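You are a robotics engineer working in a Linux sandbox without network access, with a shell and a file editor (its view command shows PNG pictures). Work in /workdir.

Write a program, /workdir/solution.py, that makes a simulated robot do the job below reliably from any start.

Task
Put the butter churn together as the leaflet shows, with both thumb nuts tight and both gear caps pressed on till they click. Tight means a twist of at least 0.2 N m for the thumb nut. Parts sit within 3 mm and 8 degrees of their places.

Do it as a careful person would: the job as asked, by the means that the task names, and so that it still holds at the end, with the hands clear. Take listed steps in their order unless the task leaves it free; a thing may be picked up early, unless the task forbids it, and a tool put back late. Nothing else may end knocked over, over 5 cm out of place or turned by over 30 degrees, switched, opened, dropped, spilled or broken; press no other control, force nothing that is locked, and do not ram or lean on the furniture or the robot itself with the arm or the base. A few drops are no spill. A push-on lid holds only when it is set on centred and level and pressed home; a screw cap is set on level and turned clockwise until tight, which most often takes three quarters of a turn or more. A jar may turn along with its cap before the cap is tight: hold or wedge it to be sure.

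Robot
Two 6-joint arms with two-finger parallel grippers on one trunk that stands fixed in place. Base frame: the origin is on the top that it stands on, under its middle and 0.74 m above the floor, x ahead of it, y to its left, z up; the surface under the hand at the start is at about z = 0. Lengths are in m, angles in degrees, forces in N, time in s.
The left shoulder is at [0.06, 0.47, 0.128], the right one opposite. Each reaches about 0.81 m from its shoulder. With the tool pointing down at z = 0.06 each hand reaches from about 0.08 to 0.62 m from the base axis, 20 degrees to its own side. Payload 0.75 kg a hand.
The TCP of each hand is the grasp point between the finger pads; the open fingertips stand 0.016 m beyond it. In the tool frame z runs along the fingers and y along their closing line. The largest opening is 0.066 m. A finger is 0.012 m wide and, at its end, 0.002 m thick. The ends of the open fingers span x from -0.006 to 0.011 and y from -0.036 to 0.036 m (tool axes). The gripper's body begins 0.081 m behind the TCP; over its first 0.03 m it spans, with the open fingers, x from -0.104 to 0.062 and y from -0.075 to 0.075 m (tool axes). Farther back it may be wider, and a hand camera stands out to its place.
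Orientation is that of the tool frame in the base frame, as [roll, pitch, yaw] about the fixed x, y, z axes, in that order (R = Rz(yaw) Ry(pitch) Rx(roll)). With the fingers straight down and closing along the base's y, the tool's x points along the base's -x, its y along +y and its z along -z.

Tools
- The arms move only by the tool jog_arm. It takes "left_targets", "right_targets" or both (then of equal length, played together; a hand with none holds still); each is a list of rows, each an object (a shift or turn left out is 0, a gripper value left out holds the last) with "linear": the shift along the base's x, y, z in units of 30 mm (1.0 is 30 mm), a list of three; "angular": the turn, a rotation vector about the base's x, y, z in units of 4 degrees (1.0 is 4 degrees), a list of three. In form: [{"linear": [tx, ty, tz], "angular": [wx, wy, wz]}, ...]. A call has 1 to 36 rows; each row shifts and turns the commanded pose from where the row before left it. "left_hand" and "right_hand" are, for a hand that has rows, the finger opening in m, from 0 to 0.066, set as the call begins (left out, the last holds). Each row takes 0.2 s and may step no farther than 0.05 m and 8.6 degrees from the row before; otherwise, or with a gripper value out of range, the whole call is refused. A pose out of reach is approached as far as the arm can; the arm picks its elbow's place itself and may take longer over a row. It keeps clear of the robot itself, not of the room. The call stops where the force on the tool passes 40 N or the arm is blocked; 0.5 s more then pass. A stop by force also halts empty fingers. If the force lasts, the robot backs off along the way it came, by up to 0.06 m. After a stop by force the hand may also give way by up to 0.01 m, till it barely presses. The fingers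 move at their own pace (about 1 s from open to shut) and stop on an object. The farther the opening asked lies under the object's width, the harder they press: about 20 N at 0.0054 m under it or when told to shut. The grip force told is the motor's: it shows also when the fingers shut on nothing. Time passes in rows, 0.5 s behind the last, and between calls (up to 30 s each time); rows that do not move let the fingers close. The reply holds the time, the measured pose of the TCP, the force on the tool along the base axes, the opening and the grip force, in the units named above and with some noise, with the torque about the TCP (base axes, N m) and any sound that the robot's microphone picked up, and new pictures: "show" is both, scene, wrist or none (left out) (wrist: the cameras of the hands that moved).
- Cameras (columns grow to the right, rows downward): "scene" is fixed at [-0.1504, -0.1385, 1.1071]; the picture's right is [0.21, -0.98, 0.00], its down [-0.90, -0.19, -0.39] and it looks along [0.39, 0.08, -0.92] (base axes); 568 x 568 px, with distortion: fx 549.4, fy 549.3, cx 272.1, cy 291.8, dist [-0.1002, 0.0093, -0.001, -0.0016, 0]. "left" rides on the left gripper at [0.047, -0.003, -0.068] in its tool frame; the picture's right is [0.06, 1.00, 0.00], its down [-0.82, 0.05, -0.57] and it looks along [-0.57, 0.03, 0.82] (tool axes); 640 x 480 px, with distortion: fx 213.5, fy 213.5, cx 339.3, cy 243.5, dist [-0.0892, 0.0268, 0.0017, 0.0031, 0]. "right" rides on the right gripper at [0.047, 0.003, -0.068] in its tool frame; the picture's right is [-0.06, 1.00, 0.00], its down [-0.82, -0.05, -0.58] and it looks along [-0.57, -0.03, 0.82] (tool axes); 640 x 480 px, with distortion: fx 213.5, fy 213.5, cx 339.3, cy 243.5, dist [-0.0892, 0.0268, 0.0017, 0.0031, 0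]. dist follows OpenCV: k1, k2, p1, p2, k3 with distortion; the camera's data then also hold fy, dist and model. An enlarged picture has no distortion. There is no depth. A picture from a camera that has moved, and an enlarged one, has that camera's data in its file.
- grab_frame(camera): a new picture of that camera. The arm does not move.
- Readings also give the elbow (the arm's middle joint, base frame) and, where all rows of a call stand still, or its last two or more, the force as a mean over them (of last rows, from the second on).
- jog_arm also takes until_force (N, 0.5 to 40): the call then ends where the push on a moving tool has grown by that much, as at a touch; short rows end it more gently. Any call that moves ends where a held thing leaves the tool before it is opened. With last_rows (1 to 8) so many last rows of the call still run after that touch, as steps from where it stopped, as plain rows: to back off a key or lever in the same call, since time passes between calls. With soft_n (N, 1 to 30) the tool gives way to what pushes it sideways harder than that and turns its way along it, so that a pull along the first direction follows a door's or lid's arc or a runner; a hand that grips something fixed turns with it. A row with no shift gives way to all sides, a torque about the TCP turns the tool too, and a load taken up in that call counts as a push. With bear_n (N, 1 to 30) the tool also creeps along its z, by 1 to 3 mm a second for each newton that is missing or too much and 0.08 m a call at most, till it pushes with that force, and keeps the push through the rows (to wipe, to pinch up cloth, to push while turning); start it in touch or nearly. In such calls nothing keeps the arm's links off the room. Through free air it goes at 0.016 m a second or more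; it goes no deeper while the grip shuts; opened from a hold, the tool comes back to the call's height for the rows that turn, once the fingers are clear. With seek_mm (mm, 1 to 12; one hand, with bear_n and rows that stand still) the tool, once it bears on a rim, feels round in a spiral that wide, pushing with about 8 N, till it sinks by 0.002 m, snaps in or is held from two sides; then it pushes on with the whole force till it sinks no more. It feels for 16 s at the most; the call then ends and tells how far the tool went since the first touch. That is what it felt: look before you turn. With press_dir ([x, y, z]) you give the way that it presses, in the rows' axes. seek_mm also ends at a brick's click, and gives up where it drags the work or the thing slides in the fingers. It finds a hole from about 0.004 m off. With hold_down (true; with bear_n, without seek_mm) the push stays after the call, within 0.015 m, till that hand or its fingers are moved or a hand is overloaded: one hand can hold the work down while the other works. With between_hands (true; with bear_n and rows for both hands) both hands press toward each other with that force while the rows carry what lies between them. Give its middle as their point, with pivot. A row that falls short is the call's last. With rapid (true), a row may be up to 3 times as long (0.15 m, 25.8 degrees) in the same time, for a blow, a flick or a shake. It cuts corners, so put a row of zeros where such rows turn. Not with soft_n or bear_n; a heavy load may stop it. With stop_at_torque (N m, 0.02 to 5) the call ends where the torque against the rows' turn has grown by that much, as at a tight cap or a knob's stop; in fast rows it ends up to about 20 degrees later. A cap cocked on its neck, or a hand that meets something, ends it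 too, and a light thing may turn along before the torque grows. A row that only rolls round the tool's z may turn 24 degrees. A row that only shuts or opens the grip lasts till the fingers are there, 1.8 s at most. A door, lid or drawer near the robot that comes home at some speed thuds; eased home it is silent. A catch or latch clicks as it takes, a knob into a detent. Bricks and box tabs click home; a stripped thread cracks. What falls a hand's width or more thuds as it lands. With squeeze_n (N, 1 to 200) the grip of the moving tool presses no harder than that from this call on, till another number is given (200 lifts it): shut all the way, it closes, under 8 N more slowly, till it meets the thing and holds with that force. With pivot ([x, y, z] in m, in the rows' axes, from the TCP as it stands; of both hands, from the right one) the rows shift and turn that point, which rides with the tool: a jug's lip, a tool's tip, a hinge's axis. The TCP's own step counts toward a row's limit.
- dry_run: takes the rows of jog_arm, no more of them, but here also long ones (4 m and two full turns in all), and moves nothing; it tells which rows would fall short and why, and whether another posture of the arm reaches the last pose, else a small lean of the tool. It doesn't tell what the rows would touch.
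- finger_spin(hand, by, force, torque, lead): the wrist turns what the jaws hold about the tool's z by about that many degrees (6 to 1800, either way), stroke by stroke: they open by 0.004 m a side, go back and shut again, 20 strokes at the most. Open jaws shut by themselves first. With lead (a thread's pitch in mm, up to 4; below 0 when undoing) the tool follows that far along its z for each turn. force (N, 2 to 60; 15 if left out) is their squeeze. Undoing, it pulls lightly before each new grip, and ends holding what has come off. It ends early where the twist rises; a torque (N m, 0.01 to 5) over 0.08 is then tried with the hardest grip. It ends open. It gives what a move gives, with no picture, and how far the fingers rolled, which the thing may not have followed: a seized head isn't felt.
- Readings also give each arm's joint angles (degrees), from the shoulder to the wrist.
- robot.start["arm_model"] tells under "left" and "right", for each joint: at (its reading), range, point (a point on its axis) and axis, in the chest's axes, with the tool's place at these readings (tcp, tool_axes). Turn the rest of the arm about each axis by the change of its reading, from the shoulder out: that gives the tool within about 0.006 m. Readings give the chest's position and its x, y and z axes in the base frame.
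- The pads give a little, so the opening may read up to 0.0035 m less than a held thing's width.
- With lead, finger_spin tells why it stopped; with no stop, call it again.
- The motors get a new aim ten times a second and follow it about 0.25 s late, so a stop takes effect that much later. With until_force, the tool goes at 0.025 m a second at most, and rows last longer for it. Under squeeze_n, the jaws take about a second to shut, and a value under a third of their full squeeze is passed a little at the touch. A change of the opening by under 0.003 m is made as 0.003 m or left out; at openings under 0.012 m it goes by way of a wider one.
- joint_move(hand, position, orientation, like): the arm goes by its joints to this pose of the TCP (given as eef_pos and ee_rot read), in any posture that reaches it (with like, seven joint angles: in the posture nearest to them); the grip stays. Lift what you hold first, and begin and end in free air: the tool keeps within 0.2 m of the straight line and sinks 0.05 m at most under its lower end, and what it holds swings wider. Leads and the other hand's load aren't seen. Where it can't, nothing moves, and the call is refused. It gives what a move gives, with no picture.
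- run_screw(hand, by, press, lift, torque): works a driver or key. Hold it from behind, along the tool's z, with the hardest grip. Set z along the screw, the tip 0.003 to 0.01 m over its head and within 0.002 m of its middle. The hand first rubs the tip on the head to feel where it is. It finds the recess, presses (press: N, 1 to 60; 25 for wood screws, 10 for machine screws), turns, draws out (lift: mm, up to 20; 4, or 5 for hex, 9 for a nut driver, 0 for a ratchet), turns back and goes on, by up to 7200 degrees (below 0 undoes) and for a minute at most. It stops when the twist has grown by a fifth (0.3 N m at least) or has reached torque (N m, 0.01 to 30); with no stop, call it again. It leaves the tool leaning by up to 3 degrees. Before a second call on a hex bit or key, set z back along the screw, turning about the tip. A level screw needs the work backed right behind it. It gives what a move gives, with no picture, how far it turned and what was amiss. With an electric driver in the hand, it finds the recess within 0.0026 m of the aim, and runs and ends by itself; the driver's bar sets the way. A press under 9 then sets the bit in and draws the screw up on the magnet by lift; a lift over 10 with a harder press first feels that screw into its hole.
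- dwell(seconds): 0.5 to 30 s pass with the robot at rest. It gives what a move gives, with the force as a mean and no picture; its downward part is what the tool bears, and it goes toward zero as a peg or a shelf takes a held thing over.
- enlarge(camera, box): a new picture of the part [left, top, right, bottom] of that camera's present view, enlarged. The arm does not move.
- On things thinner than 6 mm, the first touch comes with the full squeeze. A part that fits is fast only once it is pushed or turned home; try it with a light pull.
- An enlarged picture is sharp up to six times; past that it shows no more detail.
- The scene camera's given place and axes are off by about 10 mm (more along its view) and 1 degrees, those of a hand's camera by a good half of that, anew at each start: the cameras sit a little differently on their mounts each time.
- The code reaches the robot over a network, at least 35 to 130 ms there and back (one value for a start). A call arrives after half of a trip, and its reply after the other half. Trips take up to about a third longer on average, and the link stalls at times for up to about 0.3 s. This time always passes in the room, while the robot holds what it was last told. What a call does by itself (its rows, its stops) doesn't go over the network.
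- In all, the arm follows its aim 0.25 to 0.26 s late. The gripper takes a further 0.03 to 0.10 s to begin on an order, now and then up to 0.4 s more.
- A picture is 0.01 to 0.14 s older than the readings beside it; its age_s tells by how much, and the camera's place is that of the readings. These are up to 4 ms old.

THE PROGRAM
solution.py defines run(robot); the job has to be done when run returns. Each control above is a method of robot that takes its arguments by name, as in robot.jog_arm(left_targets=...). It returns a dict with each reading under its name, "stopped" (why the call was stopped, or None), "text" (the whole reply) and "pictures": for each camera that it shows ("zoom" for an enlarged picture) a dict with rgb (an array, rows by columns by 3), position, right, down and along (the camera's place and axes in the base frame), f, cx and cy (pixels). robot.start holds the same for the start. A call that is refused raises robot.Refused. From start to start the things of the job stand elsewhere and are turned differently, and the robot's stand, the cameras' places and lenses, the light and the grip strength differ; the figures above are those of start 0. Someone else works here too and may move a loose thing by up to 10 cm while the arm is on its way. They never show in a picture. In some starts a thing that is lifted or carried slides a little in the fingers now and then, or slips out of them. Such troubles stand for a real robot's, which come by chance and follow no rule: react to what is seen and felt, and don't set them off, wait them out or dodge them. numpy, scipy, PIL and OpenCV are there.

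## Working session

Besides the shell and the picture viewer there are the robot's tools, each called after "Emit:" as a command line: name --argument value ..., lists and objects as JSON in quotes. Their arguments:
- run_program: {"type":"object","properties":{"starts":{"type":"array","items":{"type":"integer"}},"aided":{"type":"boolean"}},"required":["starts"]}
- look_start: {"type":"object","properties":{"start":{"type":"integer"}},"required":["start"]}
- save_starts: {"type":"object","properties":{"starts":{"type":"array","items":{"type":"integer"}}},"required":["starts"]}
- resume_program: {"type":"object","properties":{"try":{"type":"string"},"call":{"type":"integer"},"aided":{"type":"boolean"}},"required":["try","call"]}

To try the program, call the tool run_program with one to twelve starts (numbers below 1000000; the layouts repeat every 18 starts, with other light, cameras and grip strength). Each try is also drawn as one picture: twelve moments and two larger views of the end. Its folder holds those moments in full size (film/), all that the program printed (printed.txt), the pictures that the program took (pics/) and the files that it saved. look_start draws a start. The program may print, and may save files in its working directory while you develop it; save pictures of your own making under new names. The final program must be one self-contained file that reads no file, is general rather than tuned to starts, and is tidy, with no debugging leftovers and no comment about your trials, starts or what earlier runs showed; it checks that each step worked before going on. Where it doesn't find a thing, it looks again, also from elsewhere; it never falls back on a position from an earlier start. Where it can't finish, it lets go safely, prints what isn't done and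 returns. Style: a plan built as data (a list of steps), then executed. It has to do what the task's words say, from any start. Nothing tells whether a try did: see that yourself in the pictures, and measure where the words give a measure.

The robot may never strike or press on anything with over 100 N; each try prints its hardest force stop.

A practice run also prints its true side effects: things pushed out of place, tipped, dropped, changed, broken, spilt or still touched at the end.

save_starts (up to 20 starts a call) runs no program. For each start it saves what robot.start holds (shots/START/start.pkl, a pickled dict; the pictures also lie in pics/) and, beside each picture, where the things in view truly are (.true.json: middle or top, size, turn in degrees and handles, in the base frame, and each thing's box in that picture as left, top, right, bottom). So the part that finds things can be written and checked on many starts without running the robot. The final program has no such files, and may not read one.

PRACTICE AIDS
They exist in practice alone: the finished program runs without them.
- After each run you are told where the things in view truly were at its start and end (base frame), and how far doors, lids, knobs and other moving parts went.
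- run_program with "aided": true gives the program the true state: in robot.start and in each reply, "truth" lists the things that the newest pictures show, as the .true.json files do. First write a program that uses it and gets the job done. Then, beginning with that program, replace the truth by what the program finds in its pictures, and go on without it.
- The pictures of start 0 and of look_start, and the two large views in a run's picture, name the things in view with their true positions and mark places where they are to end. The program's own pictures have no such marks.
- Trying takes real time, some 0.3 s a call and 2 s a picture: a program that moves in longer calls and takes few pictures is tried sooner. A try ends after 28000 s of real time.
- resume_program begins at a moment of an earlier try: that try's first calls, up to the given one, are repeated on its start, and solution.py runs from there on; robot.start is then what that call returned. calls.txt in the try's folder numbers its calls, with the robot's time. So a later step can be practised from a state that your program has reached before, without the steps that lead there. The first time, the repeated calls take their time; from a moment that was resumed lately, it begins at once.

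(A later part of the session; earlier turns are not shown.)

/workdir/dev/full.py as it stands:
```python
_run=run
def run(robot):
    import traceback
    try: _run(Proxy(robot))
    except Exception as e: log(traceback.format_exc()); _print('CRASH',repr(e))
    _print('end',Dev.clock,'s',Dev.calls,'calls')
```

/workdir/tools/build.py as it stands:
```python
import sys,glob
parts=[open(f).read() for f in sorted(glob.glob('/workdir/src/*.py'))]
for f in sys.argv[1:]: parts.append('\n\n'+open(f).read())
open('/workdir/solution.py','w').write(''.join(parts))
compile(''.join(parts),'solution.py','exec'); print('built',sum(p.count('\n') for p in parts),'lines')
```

```bash
cd /workdir; python3 tools/build.py dev/harness.py dev/watch.py dev/full.py; timeout 560 python3 tools/mock.py 3 2>&1 | grep "##\|Trace\|Error\|CRASH\|end" | cut -c1-160 | tail -30
```

```text
built 2599 lines
[0 0s]   WAY shaft [407. 367.  81.] left cost 8.5 jaws 24 pick az 27 slant 10 slack 29 | end az -64 slant 10 slack 14 at [332.  -2.  26.] 0.8s
[6 10s]   WAY shaft [407. 367.  78.] left cost 8.5 jaws 24 pick az 27 slant 10 slack 29 | end az -64 slant 10 slack 14 at [332.  -2.  26.] 0.8s
[58 61s]   WAY paddle [197. 210.  11.] left cost 15.1 jaws 40 pick az -39 slant 10 slack 27 | end az -49 slant 10 slack 18 at [332.  -2.  64.] 0.3s
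[63 69s]   WAY paddle [197. 210.  23.] left cost 13.4 jaws 40 pick az -39 slant 10 slack 29 | end az -49 slant 10 slack 18 at [332.  -2.  64.] 0.3s
[126 124s]   WAY spacer [321. 241.  19.] left cost 11.7 jaws 40 pick az -35 slant 10 slack 28 | end az -64 slant 10 slack 17 at [332.  -2.  84.] 1.9s
[131 131s]   WAY spacer [321. 241.  19.] left cost 11.7 jaws 40 pick az -45 slant 10 slack 28 | end az -64 slant 10 slack 17 at [332.  -2.  84.] 1.7s
[190 182s]   WAY paddle [271. 351.  23.] left cost 11.1 jaws 40 pick az -48 slant 10 slack 22 | end az -49 slant 10 slack 16 at [332.  -2.  86.] 0.2s
[197 190s]   WAY paddle [271. 351.  23.] left cost 11.1 jaws 40 pick az -48 slant 10 slack 22 | end az -49 slant 10 slack 16 at [332.  -2.  86.] 0.2s
[254 240s]   WAY lid [ 425. -364.   30.] right cost 11.3 jaws 38 pick az 51 slant 10 slack 29 | end az -154 slant 10 slack 17 at [332.  -2. 122.] 0.3s
[263 255s]   WAY lid [ 425. -364.   30.] right cost 11.3 jaws 38 pick az 51 slant 10 slack 29 | end az -154 slant 10 slack 17 at [332.  -2. 122.] 0.2s
[268 265s]   WAY lid [ 425. -364.   30.] right cost 11.3 jaws 38 pick az 51 slant 10 slack 29 | end az -154 slant 10 slack 17 at [332.  -2. 122.] 0.3s
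[311 307s]   WAY thumb nut [ 256. -221.   19.] right cost 18.8 jaws 42 pick az 150 slant 30 slack 42 | end az 71 slant 30 slack 16 at [337.  76. 127.] 6.2s
[316 316s]   WAY thumb nut [ 256. -221.   19.] right cost 18.8 jaws 42 pick az 150 slant 30 slack 42 | end az 71 slant 30 slack 16 at [337.  76. 127.] 6.2s
[476 539s]   WAY thumb nut [ 301. -431.    7.] right cost 9.9 jaws 42 pick az 89 slant 10 slack 24 | end az 56 slant 10 slack 26 at [327. -80. 127.] 0.4s
[482 552s]   WAY thumb nut [ 301. -431.   15.] right cost 8.7 jaws 42 pick az 89 slant 0 slack 25 | end az 56 slant 0 slack 20 at [327. -80. 127.] 0.5s
[667 816s]   WAY bushing [364. 194.  20.] left cost 9.7 jaws 41 pick az -48 slant 10 slack 34 | end az -49 slant 10 slack 14 at [332.  -2. 118.] 1.1s
[673 832s]   WAY bushing [364. 194.  20.] left cost 9.8 jaws 41 pick az -45 slant 10 slack 34 | end az -49 slant 10 slack 14 at [332.  -2. 118.] 1.1s
[720 874s]   WAY small gear [ 252. -287.   18.] right cost 10.7 jaws 50 pick az 6 slant 10 slack 28 | end az 41 slant 10 slack 13 at [332.  -2. 135.] 0.5s
[726 887s]   WAY small gear [ 252. -287.   18.] right cost 10.7 jaws 50 pick az 6 slant 10 slack 28 | end az 41 slant 10 slack 13 at [332.  -2. 135.] 0.5s
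[771 928s]   WAY crank wheel [ 147. -244.   23.] right cost 14.9 jaws 34 pick az -25 slant 20 slack 26 | end az -4 slant 20 slack 11 at [387.  -6. 137.] 0.5s
[779 956s]   WAY crank wheel [ 147. -244.   35.] right cost 15.0 jaws 34 pick az -25 slant 20 slack 24 | end az -4 slant 20 slack 11 at [387.  -6. 137.] 0.5s
[826 996s]   WAY gear cap [459. 338.   7.] left cost 14.6 jaws 33 pick az -179 slant 10 slack 12 | end az -64 slant 10 slack 12 at [332.  -2. 148.] 0.4s
[832 1012s]   WAY gear cap [459. 338.  11.] left cost 13.7 jaws 33 pick az 180 slant 10 slack 11 | end az -64 slant 10 slack 12 at [332.  -2. 148.] 0.6s
```

```bash
cd /workdir; cat tools/mock.py | tail -30; (timeout 500 python3 tools/mock.py 3 > /tmp/mock.txt 2>&1; grep -c . /tmp/mock.txt; grep -v "^\[" /tmp/mock.txt | cut -c1-160 | tail -30; tail -5 /tmp/mock.txt | cut -c1-200)
```

```text
    def __init__(s,start):
        s.start=start; s.st=dict(start); s.mount={n:np.linalg.inv(s.T(n))@s.C(start['pictures'][n]) for n in ('left','right')}; s.spun=0
    def T(s,n): T=np.eye(4); T[:3,3]=s.st[n+'_eef_pos']; T[:3,:3]=Ro.from_euler('xyz',s.st[n+'_ee_rot'],degrees=True).as_matrix(); return T
    def C(s,p): T=np.eye(4); T[:3,3]=p['position']; T[:3,:3]=np.c_[p['right'],p['down'],p['along']]; return T
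    def rep(s,**k): return {**s.st,'text':'','stopped':None,'pictures':{},**k}
    def jog_arm(s,**k):
        for n,arm in zip(('left','right'),SC.arms):
            T=s.T(n)
            for r in k.get(n+'_targets',[]):
                assert np.linalg.norm(r['linear'])*30<=50,r
                assert np.linalg.norm(r['angular'])*4<=8.6 or abs(unit(r['angular'])@T[:3,2])>.999 and np.linalg.norm(r['angular'])<=6,r
                T[:3,3]+=np.array(r['linear'])*.03; T[:3,:3]=Ro.from_rotvec(np.radians(r['angular'])*4).as_matrix()@T[:3,:3]; s.st['clock']+=.2
            s.st[n+'_eef_pos']=list(T[:3,3]); s.st[n+'_ee_rot']=list(Ro.from_matrix(T[:3,:3]).as_euler('xyz',degrees=True))
            if n+'_hand' in k: s.st[n+'_opening']=k[n+'_hand'] or (arm.load.kind.width/1e3 if arm.load else .026)
            s.spun+='stop_at_torque' in k; s.st[n+'_wrist_torque']=[0,0,.4*(s.spun>6)]
        s.st['clock']+=.6
        return s.rep(stopped='the torque grew' if 'stop_at_torque' in k and s.spun%7>3 else None)
    def grab_frame(s,camera,**k):
        C=s.T(camera)@s.mount[camera]; p={**s.start['pictures'][camera],'position':C[:3,3],'right':C[:3,0],'down':C[:3,1],'along':C[:3,2]}
        return s.rep(pictures={camera:p,'zoom':p})
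    enlarge=grab_frame
    def dry_run(s,**k): return s.rep(text='every row is in reach')
def best_fit(views,shape,guesses,*a,**k): return Fit(guesses[0],.7,100,None)
def find_pose(views,kind,guesses,*a): return Fit(guesses[0],.7,100,None)
def find_stand(*a): pass
def survey(scene,wanted): pass
for s in map(int,sys.argv[1:]):
    SC=layout(s); r=Proxy(Fake(SC.robot.start)); SC.robot=r
    for a in SC.arms: a.robot=r
    _S=Scene; Scene=lambda robot:SC; run(r); Scene=_S
226
done: stand the shaft in the jar's bearing
done: slide a paddle onto the shaft
done: slide the spacer onto the shaft
done: slide the other paddle onto the shaft
done: set the lid onto the posts
done: set a thumb nut onto the left post
done: tighten the left thumb nut
done: set the other thumb nut onto the right post
done: tighten the right thumb nut
done: slide the bushing into the lid
done: set the small gear onto the shaft
done: set the crank wheel onto the lid's axle
done: set a gear cap onto the shaft
setback (press the shaft's cap home): the fingertips did not meet the gear cap
setback (press the shaft's cap home): the fingertips did not meet the gear cap
setback (press the shaft's cap home): the fingertips did not meet the gear cap
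setback (press the shaft's cap home): the fingertips did not meet the gear cap
setback (press the shaft's cap home): the fingertips did not meet the gear cap
setback (press the shaft's cap home): the fingertips did not meet the gear cap
setback (press the shaft's cap home): the fingertips did not meet the gear cap
setback (press the shaft's cap home): the fingertips did not meet the gear cap
not done: press the shaft's cap home
not done: set the other gear cap onto the axle
not done: press the axle's cap home
[1000 1183s]   sink -5.0 True in 4: off [ 0.  -0.  -5.5] F [ 0.7 -0.5  1.2] rot [0. 0. 0.] open 26.0 behind 0.0
setback (press the shaft's cap home): the fingertips did not meet the gear cap
not done: press the shaft's cap home
not done: set the other gear cap onto the axle
not done: press the axle's cap home
```

Emit:
run_program --starts '[46,47,48,49,50,51,52,53,59,60]' --aided true

```text
start 46: the program ran to its end; ended at 1587 s after 1217 calls; force stops 0; side effects: none; picture: runs/034_start46/film.png
truly, at the start (base frame, m): churn stand middle [0.313, -0.045, 0.072], turned -92.0 degrees; dasher shaft middle [0.413, 0.319, 0.081], turned -91.0 degrees; churn paddle middle [0.278, 0.299, 0.023], turned -91.0 degrees; churn paddle middle [0.231, 0.168, 0.023], turned 49.0 degrees; paddle spacer middle [0.349, 0.164, 0.019], turned 140.0 degrees; churn lid middle [0.453, -0.377, 0.031], turned -169.0 degrees; shaft bushing middle [0.204, 0.057, 0.008], turned -7.0 degrees; small gear middle [0.092, -0.224, 0.006], turned -77.0 degrees; crank wheel middle [0.284, -0.423, 0.035], turned 172.0 degrees; gear cap middle [0.473, -0.002, 0.007], turned -66.0 degrees; thumb nut middle [0.439, -0.226, 0.019], turned 158.0 degrees;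 gear cap middle [0.205, 0.365, 0.007], turned -159.0 degrees; thumb nut middle [0.164, -0.259, 0.007], turned -17.0 degrees; dasher board middle [0.337, 0.235, 0.018], turned -91.0 degrees; lid board middle [0.358, -0.315, 0.006], turned -90.0 degrees; churn leaflet middle [0.632, -0.035, 0.133], turned -89.0 degrees
truly, at the end (base frame, m): churn stand middle [0.312, -0.044, 0.072], turned -92.0 degrees; dasher shaft middle [0.312, -0.044, 0.091], turned -90.0 degrees; churn paddle middle [0.311, -0.044, 0.097], turned -91.0 degrees; churn paddle middle [0.312, -0.044, 0.061], turned 90.0 degrees; paddle spacer middle [0.312, -0.044, 0.079], turned 111.0 degrees; churn lid middle [0.313, -0.044, 0.137], turned -92.0 degrees; shaft bushing middle [0.312, -0.044, 0.126], turned -91.0 degrees; small gear middle [0.311, -0.044, 0.14], turned -90.0 degrees; crank wheel middle [0.368, -0.046, 0.158], turned -93.0 degrees; gear cap middle [0.312, -0.044, 0.155], turned -66.0 degrees; thumb nut middle [0.315, 0.034, 0.133], turned 175.0 degrees; gear cap middle [0.368, -0.046, 0.155], turned -3.0 degrees; thumb nut middle [0.309, -0.122, 0.133], turned -23.0 degrees; napkin middle [0.383, 0.61, 0.022], its own corners [[0.382, 0.504, 0.001], [0.323, 0.572, 0.001], [0.45, 0.689, 0.001], [0.407, 0.615, 0.043]], 23% lying open; blue t-shirt middle [0.338, -0.666, 0.028], its own corners (two of the hem, then the upper outer ends) [[0.275, -0.648, 0.002], [0.304, -0.735, 0.002], [0.334, -0.762, 0.001], [0.294, -0.584, 0.001]], the middle of its top edge [0.438, -0.687, 0.002], 20% lying open; sachet middle [0.138, -0.67, 0.011], turned -90.0 degrees
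end 1586.6 s 1217 calls

start 47: the program ran to its end; ended at 1663 s after 1297 calls; force stops 0; side effects: none; picture: runs/034_start47/film.png
truly, at the start (base frame, m): churn stand middle [0.315, -0.04, 0.072], turned -92.0 degrees; dasher shaft middle [0.413, 0.32, 0.081], turned -90.0 degrees; churn paddle middle [0.278, 0.298, 0.023], turned -90.0 degrees; churn paddle middle [0.278, 0.172, 0.023], turned -90.0 degrees; paddle spacer middle [0.192, 0.259, 0.007], turned 115.0 degrees; churn lid middle [0.425, -0.37, 0.031], turned -179.0 degrees; shaft bushing middle [0.202, 0.006, 0.008], turned 112.0 degrees; small gear middle [0.254, -0.241, 0.018], turned -132.0 degrees; crank wheel middle [0.158, -0.288, 0.023], turned -23.0 degrees; gear cap middle [0.392, 0.396, 0.007], turned -71.0 degrees; thumb nut middle [0.264, -0.477, 0.007], turned -109.0 degrees; gear cap middle [0.264, 0.396, 0.007], turned 104.0 degrees; thumb nut middle [0.316, -0.191, 0.019], turned 176.0 degrees; dasher board middle [0.338, 0.235, 0.018], turned -90.0 degrees; lid board middle [0.358, -0.315, 0.006], turned -90.0 degrees; churn leaflet middle [0.627, -0.061, 0.133], turned -90.0 degrees
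truly, at the end (base frame, m): churn stand middle [0.313, -0.04, 0.072], turned -92.0 degrees; churn paddle middle [0.313, -0.04, 0.097], turned -93.0 degrees; churn paddle middle [0.313, -0.04, 0.061], turned -93.0 degrees; paddle spacer middle [0.313, -0.039, 0.079], turned 11.0 degrees; churn lid middle [0.313, -0.04, 0.137], turned -92.0 degrees; shaft bushing middle [0.313, -0.04, 0.126], turned 141.0 degrees; small gear middle [0.313, -0.04, 0.14], turned 177.0 degrees; crank wheel middle [0.368, -0.042, 0.158], turned -92.0 degrees; gear cap middle [0.368, -0.042, 0.156], turned -174.0 degrees; thumb nut middle [0.31, -0.118, 0.133], turned -53.0 degrees; gear cap middle [0.313, -0.039, 0.155], turned 99.0 degrees; thumb nut middle [0.316, 0.038, 0.133], turned -176.0 degrees; blue t-shirt middle [0.338, -0.666, 0.028], its own corners (two of the hem, then the upper outer ends) [[0.275, -0.648, 0.002], [0.304, -0.735, 0.002], [0.334, -0.762, 0.001], [0.294, -0.584, 0.001]], the middle of its top edge [0.438, -0.687, 0.002], 20% lying open; napkin middle [0.383, 0.61, 0.022], its own corners [[0.381, 0.504, 0.001], [0.323, 0.572, 0.001], [0.449, 0.689, 0.001], [0.407, 0.615, 0.043]], 23% lying open; sachet middle [0.138, -0.67, 0.011], turned -90.0 degrees; lid board middle [0.358, -0.315, 0.006], turned -90.0 degrees
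1269s setback (set the crank wheel onto the lid's axle): a part slipped out of the right hand
end 1662.8 s 1297 calls

start 48: the program ran to its end; ended at 1644 s after 1251 calls; force stops 0; side effects: none; picture: runs/034_start48/film.png
truly, at the start (base frame, m): churn stand middle [0.268, 0.01, 0.072], turned -90.0 degrees; dasher shaft middle [0.347, 0.373, 0.081], turned -84.0 degrees; churn paddle middle [0.215, 0.338, 0.023], turned -84.0 degrees; churn paddle middle [0.308, 0.204, 0.023], turned -148.0 degrees; paddle spacer middle [0.113, 0.211, 0.007], turned -170.0 degrees; churn lid middle [0.354, -0.211, 0.031], turned 92.0 degrees; shaft bushing middle [0.16, 0.095, 0.008], turned -111.0 degrees; small gear middle [0.327, -0.471, 0.006], turned 38.0 degrees; crank wheel middle [0.11, -0.162, 0.023], turned 125.0 degrees; gear cap middle [0.378, 0.303, 0.019], turned 143.0 degrees; thumb nut middle [0.228, -0.384, 0.019], turned 91.0 degrees; gear cap middle [0.376, 0.055, 0.007], turned -112.0 degrees; thumb nut middle [0.255, -0.314, 0.019], turned 109.0 degrees; churn leaflet middle [0.568, 0.002, 0.133], turned -91.0 degrees; lid board middle [0.299, -0.256, 0.006], turned -87.0 degrees; dasher board middle [0.28, 0.281, 0.018], turned -84.0 degrees
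truly, at the end (base frame, m): churn stand middle [0.264, 0.008, 0.072], turned -95.0 degrees; dasher shaft middle [0.264, 0.008, 0.091], turned -93.0 degrees; churn paddle middle [0.264, 0.008, 0.097], turned -4.0 degrees; churn paddle middle [0.264, 0.008, 0.061], turned 177.0 degrees; paddle spacer middle [0.264, 0.008, 0.079], turned -161.0 degrees; churn lid middle [0.265, 0.007, 0.137], turned -94.0 degrees; shaft bushing middle [0.264, 0.008, 0.126], turned -64.0 degrees; small gear middle [0.264, 0.008, 0.14], turned 87.0 degrees; crank wheel middle [0.32, 0.003, 0.158], turned -96.0 degrees; gear cap middle [0.319, 0.003, 0.155], turned 109.0 degrees; thumb nut middle [0.258, -0.069, 0.133], turned 106.0 degrees; gear cap middle [0.264, 0.008, 0.155], turned -31.0 degrees; thumb nut middle [0.27, 0.086, 0.133], turned 98.0 degrees; blue t-shirt middle [0.288, -0.616, 0.028], its own corners (two of the hem, then the upper outer ends) [[0.225, -0.598, 0.002], [0.254, -0.685, 0.002], [0.284, -0.712, 0.001], [0.244, -0.534, 0.001]], the middle of its top edge [0.388, -0.637, 0.002], 20% lying open; napkin middle [0.333, 0.66, 0.022], its own corners [[0.331, 0.554, 0.001], [0.273, 0.622, 0.001], [0.399, 0.739, 0.001], [0.357, 0.665, 0.043]], 23% lying open; sachet middle [0.088, -0.62, 0.011], turned -90.0 degrees
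end 1644.0 s 1251 calls

start 49: the program ran to its end; ended at 2056 s after 1585 calls; force stops 0; side effects: none; picture: runs/034_start49/film.png
truly, at the start (base frame, m): churn stand middle [0.29, 0.003, 0.072], turned -90.0 degrees; dasher shaft middle [0.358, 0.379, 0.081], turned -84.0 degrees; churn paddle middle [0.226, 0.344, 0.023], turned -84.0 degrees; churn paddle middle [0.213, 0.218, 0.023], turned -166.0 degrees; paddle spacer middle [0.119, 0.241, 0.007], turned -20.0 degrees; churn lid middle [0.395, -0.354, 0.031], turned 35.0 degrees; shaft bushing middle [0.328, 0.146, 0.008], turned 20.0 degrees; small gear middle [0.066, -0.192, 0.006], turned -55.0 degrees; crank wheel middle [0.203, -0.267, 0.035], turned 143.0 degrees; gear cap middle [0.416, 0.017, 0.007], turned -35.0 degrees; thumb nut middle [0.13, -0.363, 0.007], turned 57.0 degrees; gear cap middle [0.415, 0.362, 0.007], turned -109.0 degrees; thumb nut middle [0.198, -0.441, 0.007], turned -90.0 degrees; lid board middle [0.308, -0.265, 0.006], turned -90.0 degrees; dasher board middle [0.292, 0.287, 0.018], turned -84.0 degrees; churn leaflet middle [0.584, 0.037, 0.133], turned -90.0 degrees
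truly, at the end (base frame, m): churn stand middle [0.291, 0.0, 0.072], turned -88.0 degrees; churn paddle middle [0.291, -0.001, 0.061], turned -178.0 degrees; churn lid middle [0.291, -0.001, 0.137], turned -88.0 degrees; shaft bushing middle [0.291, -0.001, 0.126], turned 59.0 degrees; small gear middle [0.291, 0.0, 0.14], turned -1.0 degrees; crank wheel middle [0.347, 0.001, 0.158], turned -87.0 degrees; gear cap middle [0.291, -0.001, 0.156], turned 21.0 degrees; thumb nut middle [0.288, 0.078, 0.133], turned 136.0 degrees; gear cap middle [0.346, 0.001, 0.155], turned 160.0 degrees; thumb nut middle [0.293, -0.078, 0.133], turned -79.0 degrees; blue t-shirt middle [0.288, -0.616, 0.028], its own corners (two of the hem, then the upper outer ends) [[0.225, -0.598, 0.002], [0.254, -0.685, 0.002], [0.284, -0.712, 0.001], [0.244, -0.534, 0.001]], the middle of its top edge [0.388, -0.637, 0.002], 20% lying open; napkin middle [0.333, 0.66, 0.022], its own corners [[0.331, 0.554, 0.001], [0.273, 0.622, 0.001], [0.399, 0.739, 0.001], [0.357, 0.665, 0.043]], 23% lying open; sachet middle [0.088, -0.62, 0.011], turned -90.0 degrees; dasher board middle [0.288, 0.289, 0.018], turned -83.0 degrees; lid board middle [0.307, -0.268, 0.006], turned -90.0 degrees
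517s setback (set a thumb nut onto the left post): a part slipped out of the right hand
946s setback (set the other thumb nut onto the right post): the thumb nut is not where it was seen
1042s setback (set the other thumb nut onto the right post): a part slipped out of the right hand
1508s setback (set the small gear onto the shaft): a part slipped out of the right hand
1869s setback (set the other gear cap onto the axle): a part slipped out of the left hand
end 2056.2 s 1585 calls

start 50: the program ran to its end; ended at 1681 s after 1310 calls; force stops 0; side effects: none; picture: runs/034_start50/film.png
truly, at the start (base frame, m): churn stand middle [0.318, -0.24, 0.072], turned -90.0 degrees; dasher shaft middle [0.394, 0.112, 0.081], turned -88.0 degrees; churn paddle middle [0.26, 0.086, 0.023], turned -88.0 degrees; churn paddle middle [0.21, -0.048, 0.023], turned 97.0 degrees; paddle spacer middle [0.211, -0.183, 0.007], turned -24.0 degrees; churn lid middle [0.423, -0.515, 0.031], turned -90.0 degrees; shaft bushing middle [0.368, -0.021, 0.02], turned 169.0 degrees; small gear middle [0.426, -0.376, 0.014], turned -51.0 degrees; crank wheel middle [0.156, -0.624, 0.023], turned 61.0 degrees; gear cap middle [0.49, 0.038, 0.007], turned 97.0 degrees; thumb nut middle [0.257, -0.545, 0.019], turned 160.0 degrees; gear cap middle [0.43, -0.139, 0.007], turned 170.0 degrees; thumb nut middle [0.192, -0.349, 0.007], turned -104.0 degrees; napkin middle [0.383, 0.41, 0.022], its own corners [[0.382, 0.304, 0.001], [0.323, 0.372, 0.001], [0.45, 0.489, 0.001], [0.407, 0.415, 0.043]], 23% lying open; lid board middle [0.358, -0.515, 0.006], turned -90.0 degrees; churn leaflet middle [0.603, -0.24, 0.133], turned -90.0 degrees
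truly, at the end (base frame, m): churn stand middle [0.312, -0.239, 0.072], turned -88.0 degrees; dasher shaft middle [0.313, -0.239, 0.091], turned 180.0 degrees; churn paddle middle [0.313, -0.239, 0.097], turned 89.0 degrees; churn paddle middle [0.312, -0.239, 0.061], turned 89.0 degrees; paddle spacer middle [0.314, -0.239, 0.079], turned 49.0 degrees; churn lid middle [0.313, -0.238, 0.137], turned -89.0 degrees; shaft bushing middle [0.313, -0.239, 0.126], turned 154.0 degrees; small gear middle [0.313, -0.239, 0.14], turned 1.0 degrees; crank wheel middle [0.368, -0.237, 0.158], turned -89.0 degrees; gear cap middle [0.368, -0.237, 0.155], turned 23.0 degrees; thumb nut middle [0.314, -0.317, 0.133], turned -137.0 degrees; gear cap middle [0.313, -0.239, 0.155], turned 155.0 degrees; thumb nut middle [0.31, -0.161, 0.133], turned -128.0 degrees; lid board middle [0.358, -0.515, 0.006], turned -90.0 degrees; napkin middle [0.383, 0.41, 0.022], its own corners [[0.382, 0.304, 0.001], [0.323, 0.372, 0.001], [0.45, 0.489, 0.001], [0.407, 0.415, 0.043]], 23% lying open; blue t-shirt middle [0.338, -0.866, 0.028], its own corners (two of the hem, then the upper outer ends) [[0.275, -0.848, 0.002], [0.304, -0.935, 0.002], [0.334, -0.962, 0.001], [0.294, -0.784, 0.001]], the middle of its top edge [0.438, -0.887, 0.002], 20% lying open
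350s setback (slide the other paddle onto the shaft): the fingers met something beside the paddle
end 1680.7 s 1310 calls

start 51: the program ran to its end; ended at 1053 s after 639 calls; force stops 7, the hardest at 58 N; side effects: none; picture: runs/034_start51/film.png
truly, at the start (base frame, m): churn stand middle [0.274, -0.056, 0.072], turned -85.0 degrees; dasher shaft middle [0.358, 0.305, 0.081], turned -91.0 degrees; churn paddle middle [0.222, 0.285, 0.023], turned -91.0 degrees; churn paddle middle [0.097, 0.145, 0.011], turned 40.0 degrees; paddle spacer middle [0.312, 0.184, 0.019], turned 34.0 degrees; churn lid middle [0.404, -0.379, 0.031], turned -10.0 degrees; shaft bushing middle [0.262, 0.098, 0.02], turned -84.0 degrees; small gear middle [0.29, -0.239, 0.018], turned -5.0 degrees; crank wheel middle [0.209, -0.498, 0.023], turned -119.0 degrees; gear cap middle [0.389, 0.237, 0.019], turned 62.0 degrees; thumb nut middle [0.261, -0.329, 0.019], turned 75.0 degrees; gear cap middle [0.381, 0.078, 0.008], turned 178.0 degrees; thumb nut middle [0.396, -0.207, 0.019], turned 107.0 degrees; dasher board middle [0.282, 0.221, 0.018], turned -91.0 degrees; churn leaflet middle [0.575, -0.052, 0.133], turned -91.0 degrees; lid board middle [0.308, -0.315, 0.006], turned -90.0 degrees
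truly, at the end (base frame, m): churn stand middle [0.274, -0.056, 0.072], turned -85.0 degrees; dasher shaft middle [0.273, -0.056, 0.091], turned -173.0 degrees; churn paddle middle [0.274, -0.057, 0.061], turned 7.0 degrees; churn paddle middle [0.048, 0.196, 0.011], turned 47.0 degrees; paddle spacer middle [0.274, -0.056, 0.079], turned 102.0 degrees; churn lid middle [0.404, -0.379, 0.031], turned -10.0 degrees; shaft bushing middle [0.262, 0.099, 0.02], turned -83.0 degrees; small gear middle [0.29, -0.239, 0.018], turned -5.0 degrees; crank wheel middle [0.209, -0.498, 0.023], turned -119.0 degrees; gear cap middle [0.389, 0.238, 0.019], turned 62.0 degrees; thumb nut middle [0.261, -0.329, 0.019], turned 75.0 degrees; gear cap middle [0.381, 0.078, 0.008], turned 178.0 degrees; thumb nut middle [0.396, -0.207, 0.019], turned 107.0 degrees; blue t-shirt middle [0.288, -0.666, 0.028], its own corners (two of the hem, then the upper outer ends) [[0.225, -0.648, 0.002], [0.254, -0.735, 0.002], [0.284, -0.762, 0.001], [0.244, -0.584, 0.001]], the middle of its top edge [0.388, -0.687, 0.002], 20% lying open; napkin middle [0.333, 0.61, 0.022], its own corners [[0.331, 0.504, 0.001], [0.273, 0.572, 0.001], [0.399, 0.689, 0.001], [0.357, 0.615, 0.043]], 23% lying open; sachet middle [0.088, -0.67, 0.011], turned -90.0 degrees
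184s setback (slide a paddle onto the shaft): a part slipped out of the left hand
291s setback (slide a paddle onto the shaft): the paddle is not in the fingers
396s setback (slide a paddle onto the shaft): the paddle is not in the fingers
475s setback (slide a paddle onto the shaft): the paddle is not where it was seen
586s setback (slide a paddle onto the shaft): a part slipped out of the left hand
666s setback (slide a paddle onto the shaft): the paddle is not where it was seen
930s setback (slide the other paddle onto the shaft): the paddle is not where it was seen
1027s setback (slide the other paddle onto the shaft): the left arm was stopped: stopped in row 1 (left hand): the force on the tool passed its limit at 49 N (the readings are from after the stop); the commanded pose is now the measured one
1031s setback (slide the other paddle onto the shaft): the left arm was stopped: stopped in row 6 (left hand): the force on the tool passed its limit at 45 N (the readings are from after the stop); the commanded pose is now the measured one
1035s setback (slide the other paddle onto the shaft): the left arm was stopped: stopped in row 3 (left hand): the force on the tool passed its limit at 45 N (the readings are from after the stop); the commanded pose is now the measured one
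1038s setback (slide the other paddle onto the shaft): the left arm was stopped: stopped in row 5 (left hand): the force on the tool passed its limit at 58 N (the readings are from after the stop); the commanded pose is now the measured one
1042s setback (slide the other paddle onto the shaft): the left arm was stopped: stopped in row 3 (left hand): the force on the tool passed its limit at 44 N (the readings are from after the stop); the commanded pose is now the measured one
1046s setback (slide the other paddle onto the shaft): the left arm was stopped: stopped in row 5 (left hand): the force on the tool passed its limit at 44 N (the readings are from after the stop); the commanded pose is now the measured one
1050s setback (slide the other paddle onto the shaft): the left arm was stopped: stopped in row 3 (left hand): the force on the tool passed its limit at 40 N (the readings are from after the stop); the commanded pose is now the measured one
1053s not done: slide the other paddle onto the shaft
end 1052.7 s 639 calls

start 52: the program ran to its end; ended at 1624 s after 1328 calls; force stops 0; side effects: none; picture: runs/034_start52/film.png
truly, at the start (base frame, m): churn stand middle [0.303, -0.047, 0.072], turned -77.0 degrees; dasher shaft middle [0.402, 0.326, 0.081], turned -91.0 degrees; churn paddle middle [0.267, 0.307, 0.023], turned -91.0 degrees; churn paddle middle [0.187, 0.162, 0.019], turned 38.0 degrees; paddle spacer middle [0.364, 0.347, 0.019], turned -151.0 degrees; churn lid middle [0.451, -0.417, 0.031], turned -156.0 degrees; shaft bushing middle [0.33, 0.196, 0.02], turned -91.0 degrees; small gear middle [0.126, -0.12, 0.006], turned -179.0 degrees; crank wheel middle [0.244, -0.369, 0.035], turned -123.0 degrees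; gear cap middle [0.403, 0.283, 0.019], turned 60.0 degrees; thumb nut middle [0.203, -0.468, 0.007], turned -3.0 degrees; gear cap middle [0.484, 0.327, 0.007], turned 66.0 degrees; thumb nut middle [0.41, -0.203, 0.019], turned -107.0 degrees; dasher board middle [0.326, 0.243, 0.018], turned -91.0 degrees; lid board middle [0.358, -0.315, 0.006], turned -90.0 degrees; churn leaflet middle [0.621, -0.031, 0.133], turned -90.0 degrees
truly, at the end (base frame, m): churn stand middle [0.305, -0.042, 0.072], turned -80.0 degrees; dasher shaft middle [0.305, -0.043, 0.091], turned -172.0 degrees; churn paddle middle [0.305, -0.043, 0.097], turned -82.0 degrees; churn paddle middle [0.305, -0.043, 0.061], turned -176.0 degrees; paddle spacer middle [0.304, -0.042, 0.079], turned -150.0 degrees; churn lid middle [0.305, -0.043, 0.137], turned -80.0 degrees; shaft bushing middle [0.305, -0.043, 0.126], turned -112.0 degrees; small gear middle [0.305, -0.043, 0.14], turned 97.0 degrees; crank wheel middle [0.359, -0.034, 0.158], turned -80.0 degrees; gear cap middle [0.305, -0.043, 0.155], turned 63.0 degrees; thumb nut middle [0.319, -0.119, 0.133], turned -54.0 degrees; gear cap middle [0.359, -0.034, 0.155], turned 61.0 degrees; thumb nut middle [0.291, 0.034, 0.133], turned -92.0 degrees; blue t-shirt middle [0.338, -0.666, 0.028], its own corners (two of the hem, then the upper outer ends) [[0.275, -0.648, 0.002], [0.304, -0.735, 0.002], [0.334, -0.762, 0.001], [0.294, -0.584, 0.001]], the middle of its top edge [0.438, -0.687, 0.002], 20% lying open; napkin middle [0.383, 0.61, 0.022], its own corners [[0.381, 0.504, 0.001], [0.323, 0.572, 0.001], [0.449, 0.689, 0.001], [0.407, 0.615, 0.043]], 23% lying open; sachet middle [0.138, -0.67, 0.011], turned -90.0 degrees
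497s setback (set a thumb nut onto the left post): the thumb nut is not where it was seen
end 1624.4 s 1328 calls

start 53: the program ran to its end; ended at 1640 s after 1324 calls; force stops 0; side effects: none; picture: runs/034_start53/film.png
truly, at the start (base frame, m): churn stand middle [0.278, 0.0, 0.072], turned -81.0 degrees; dasher shaft middle [0.363, 0.37, 0.081], turned -90.0 degrees; churn paddle middle [0.228, 0.348, 0.023], turned -90.0 degrees; churn paddle middle [0.113, 0.231, 0.011], turned 0.0 degrees; paddle spacer middle [0.258, 0.208, 0.019], turned 125.0 degrees; churn lid middle [0.352, -0.241, 0.031], turned 86.0 degrees; shaft bushing middle [0.322, 0.232, 0.02], turned -157.0 degrees; small gear middle [0.065, -0.307, 0.006], turned -121.0 degrees; crank wheel middle [0.271, -0.457, 0.023], turned -170.0 degrees; gear cap middle [0.432, 0.404, 0.007], turned 153.0 degrees; thumb nut middle [0.213, -0.218, 0.019], turned -4.0 degrees; gear cap middle [0.347, 0.173, 0.019], turned 20.0 degrees; thumb nut middle [0.201, -0.309, 0.019], turned 11.0 degrees; churn leaflet middle [0.562, -0.006, 0.133], turned -90.0 degrees; lid board middle [0.308, -0.265, 0.006], turned -90.0 degrees; dasher board middle [0.288, 0.285, 0.018], turned -90.0 degrees
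truly, at the end (base frame, m): churn stand middle [0.28, 0.0, 0.072], turned -81.0 degrees; dasher shaft middle [0.281, -0.001, 0.091], turned -171.0 degrees; churn paddle middle [0.281, -0.001, 0.097], turned -84.0 degrees; churn paddle middle [0.281, -0.001, 0.061], turned 104.0 degrees; paddle spacer middle [0.28, -0.001, 0.079], turned 93.0 degrees; churn lid middle [0.281, -0.001, 0.137], turned -81.0 degrees; shaft bushing middle [0.281, -0.001, 0.126], turned 173.0 degrees; small gear middle [0.281, -0.001, 0.14], turned 8.0 degrees; crank wheel middle [0.336, 0.007, 0.158], turned -81.0 degrees; gear cap middle [0.336, 0.008, 0.155], turned 106.0 degrees; thumb nut middle [0.269, 0.077, 0.133], turned -96.0 degrees; gear cap middle [0.281, -0.001, 0.155], turned -3.0 degrees; thumb nut middle [0.292, -0.078, 0.133], turned -2.0 degrees; blue t-shirt middle [0.288, -0.616, 0.028], its own corners (two of the hem, then the upper outer ends) [[0.225, -0.598, 0.002], [0.254, -0.685, 0.002], [0.284, -0.712, 0.001], [0.244, -0.534, 0.001]], the middle of its top edge [0.388, -0.637, 0.002], 20% lying open; napkin middle [0.333, 0.66, 0.022], its own corners [[0.332, 0.554, 0.001], [0.273, 0.622, 0.001], [0.4, 0.739, 0.001], [0.357, 0.665, 0.043]], 23% lying open; sachet middle [0.088, -0.62, 0.011], turned -90.0 degrees
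end 1640.0 s 1324 calls

start 59: the program ran to its end; ended at 1643 s after 1354 calls; force stops 0; side effects: none; picture: runs/034_start59/film.png
truly, at the start (base frame, m): churn stand middle [0.295, 0.0, 0.072], turned -90.0 degrees; dasher shaft middle [0.354, 0.361, 0.081], turned -84.0 degrees; churn paddle middle [0.222, 0.325, 0.023], turned -84.0 degrees; churn paddle middle [0.212, 0.164, 0.023], turned 0.0 degrees; paddle spacer middle [0.117, 0.277, 0.007], turned 102.0 degrees; churn lid middle [0.355, -0.331, 0.031], turned -88.0 degrees; shaft bushing middle [0.309, 0.224, 0.02], turned -160.0 degrees; small gear middle [0.25, -0.439, 0.006], turned -168.0 degrees; crank wheel middle [0.198, -0.168, 0.035], turned -15.0 degrees; gear cap middle [0.369, 0.28, 0.019], turned 20.0 degrees; thumb nut middle [0.127, -0.348, 0.007], turned 164.0 degrees; gear cap middle [0.399, 0.057, 0.007], turned -44.0 degrees; thumb nut middle [0.21, -0.273, 0.019], turned -103.0 degrees; dasher board middle [0.288, 0.269, 0.018], turned -84.0 degrees; churn leaflet middle [0.572, 0.016, 0.133], turned -88.0 degrees; lid board middle [0.308, -0.265, 0.006], turned -90.0 degrees
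truly, at the end (base frame, m): churn stand middle [0.296, 0.002, 0.072], turned -91.0 degrees; dasher shaft middle [0.296, 0.003, 0.091], turned -90.0 degrees; churn paddle middle [0.296, 0.003, 0.061], turned 90.0 degrees; churn lid middle [0.297, 0.002, 0.137], turned -91.0 degrees; shaft bushing middle [0.296, 0.003, 0.126], turned -155.0 degrees; small gear middle [0.296, 0.003, 0.14], turned -89.0 degrees; crank wheel middle [0.352, 0.001, 0.158], turned -92.0 degrees; gear cap middle [0.352, 0.001, 0.155], turned -16.0 degrees; thumb nut middle [0.294, -0.076, 0.133], turned -39.0 degrees; gear cap middle [0.296, 0.003, 0.155], turned 13.0 degrees; thumb nut middle [0.298, 0.08, 0.133], turned 9.0 degrees; blue t-shirt middle [0.288, -0.616, 0.028], its own corners (two of the hem, then the upper outer ends) [[0.225, -0.598, 0.002], [0.254, -0.685, 0.002], [0.284, -0.712, 0.001], [0.244, -0.534, 0.001]], the middle of its top edge [0.388, -0.637, 0.002], 20% lying open; napkin middle [0.333, 0.66, 0.022], its own corners [[0.332, 0.554, 0.001], [0.273, 0.622, 0.001], [0.4, 0.739, 0.001], [0.357, 0.665, 0.043]], 23% lying open; sachet middle [0.088, -0.62, 0.011], turned -90.0 degrees; dasher board middle [0.288, 0.269, 0.018], turned -84.0 degrees; lid board middle [0.308, -0.265, 0.006], turned -90.0 degrees
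1088s setback (slide the bushing into the lid): a part slipped out of the left hand
end 1643.4 s 1354 calls

start 60: the program ran to its end; ended at 1821 s after 1362 calls; force stops 0; side effects: none; picture: runs/034_start60/film.png
truly, at the start (base frame, m): churn stand middle [0.324, -0.006, 0.072], turned -94.0 degrees; dasher shaft middle [0.413, 0.37, 0.081], turned -90.0 degrees; churn paddle middle [0.278, 0.348, 0.023], turned -90.0 degrees; churn paddle middle [0.301, 0.188, 0.023], turned -140.0 degrees; paddle spacer middle [0.212, 0.076, 0.007], turned 109.0 degrees; churn lid middle [0.397, -0.27, 0.031], turned -92.0 degrees; shaft bushing middle [0.181, 0.255, 0.008], turned -138.0 degrees; small gear middle [0.298, -0.322, 0.018], turned -97.0 degrees; crank wheel middle [0.218, -0.203, 0.035], turned 121.0 degrees; gear cap middle [0.353, 0.437, 0.007], turned 58.0 degrees; thumb nut middle [0.195, -0.296, 0.019], turned -3.0 degrees; gear cap middle [0.484, 0.331, 0.007], turned -81.0 degrees; thumb nut middle [0.345, -0.443, 0.007], turned -79.0 degrees; dasher board middle [0.338, 0.285, 0.018], turned -90.0 degrees; churn leaflet middle [0.597, 0.002, 0.133], turned -90.0 degrees; lid board middle [0.333, -0.268, 0.006], turned -92.0 degrees
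truly, at the end (base frame, m): churn stand middle [0.325, -0.003, 0.072], turned -96.0 degrees; churn paddle middle [0.325, -0.003, 0.097], turned -96.0 degrees; churn paddle middle [0.325, -0.003, 0.061], turned 173.0 degrees; churn lid middle [0.325, -0.004, 0.137], turned -95.0 degrees; shaft bushing middle [0.325, -0.004, 0.126], turned -159.0 degrees; small gear middle [0.325, -0.003, 0.14], turned -95.0 degrees; crank wheel middle [0.38, -0.01, 0.158], turned -96.0 degrees; gear cap middle [0.38, -0.009, 0.155], turned 43.0 degrees; thumb nut middle [0.333, 0.074, 0.133], turned -157.0 degrees; gear cap middle [0.325, -0.003, 0.155], turned -127.0 degrees; thumb nut middle [0.317, -0.081, 0.133], turned -83.0 degrees; blue t-shirt middle [0.338, -0.616, 0.028], its own corners (two of the hem, then the upper outer ends) [[0.275, -0.598, 0.002], [0.304, -0.685, 0.002], [0.334, -0.712, 0.001], [0.294, -0.534, 0.001]], the middle of its top edge [0.438, -0.637, 0.002], 20% lying open; sachet middle [0.138, -0.62, 0.011], turned -90.0 degrees; napkin middle [0.383, 0.66, 0.022], its own corners [[0.382, 0.554, 0.001], [0.323, 0.622, 0.001], [0.45, 0.739, 0.001], [0.407, 0.665, 0.043]], 23% lying open; dasher board middle [0.337, 0.286, 0.018], turned -90.0 degrees; lid board middle [0.333, -0.268, 0.006], turned -92.0 degrees
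106s setback (stand the shaft in the jar's bearing): a part slipped out of the left hand
1362s setback (set the crank wheel onto the lid's axle): a part slipped out of the right hand
1638s setback (set the other gear cap onto the axle): a part slipped out of the left hand
end 1821.0 s 1362 calls
```

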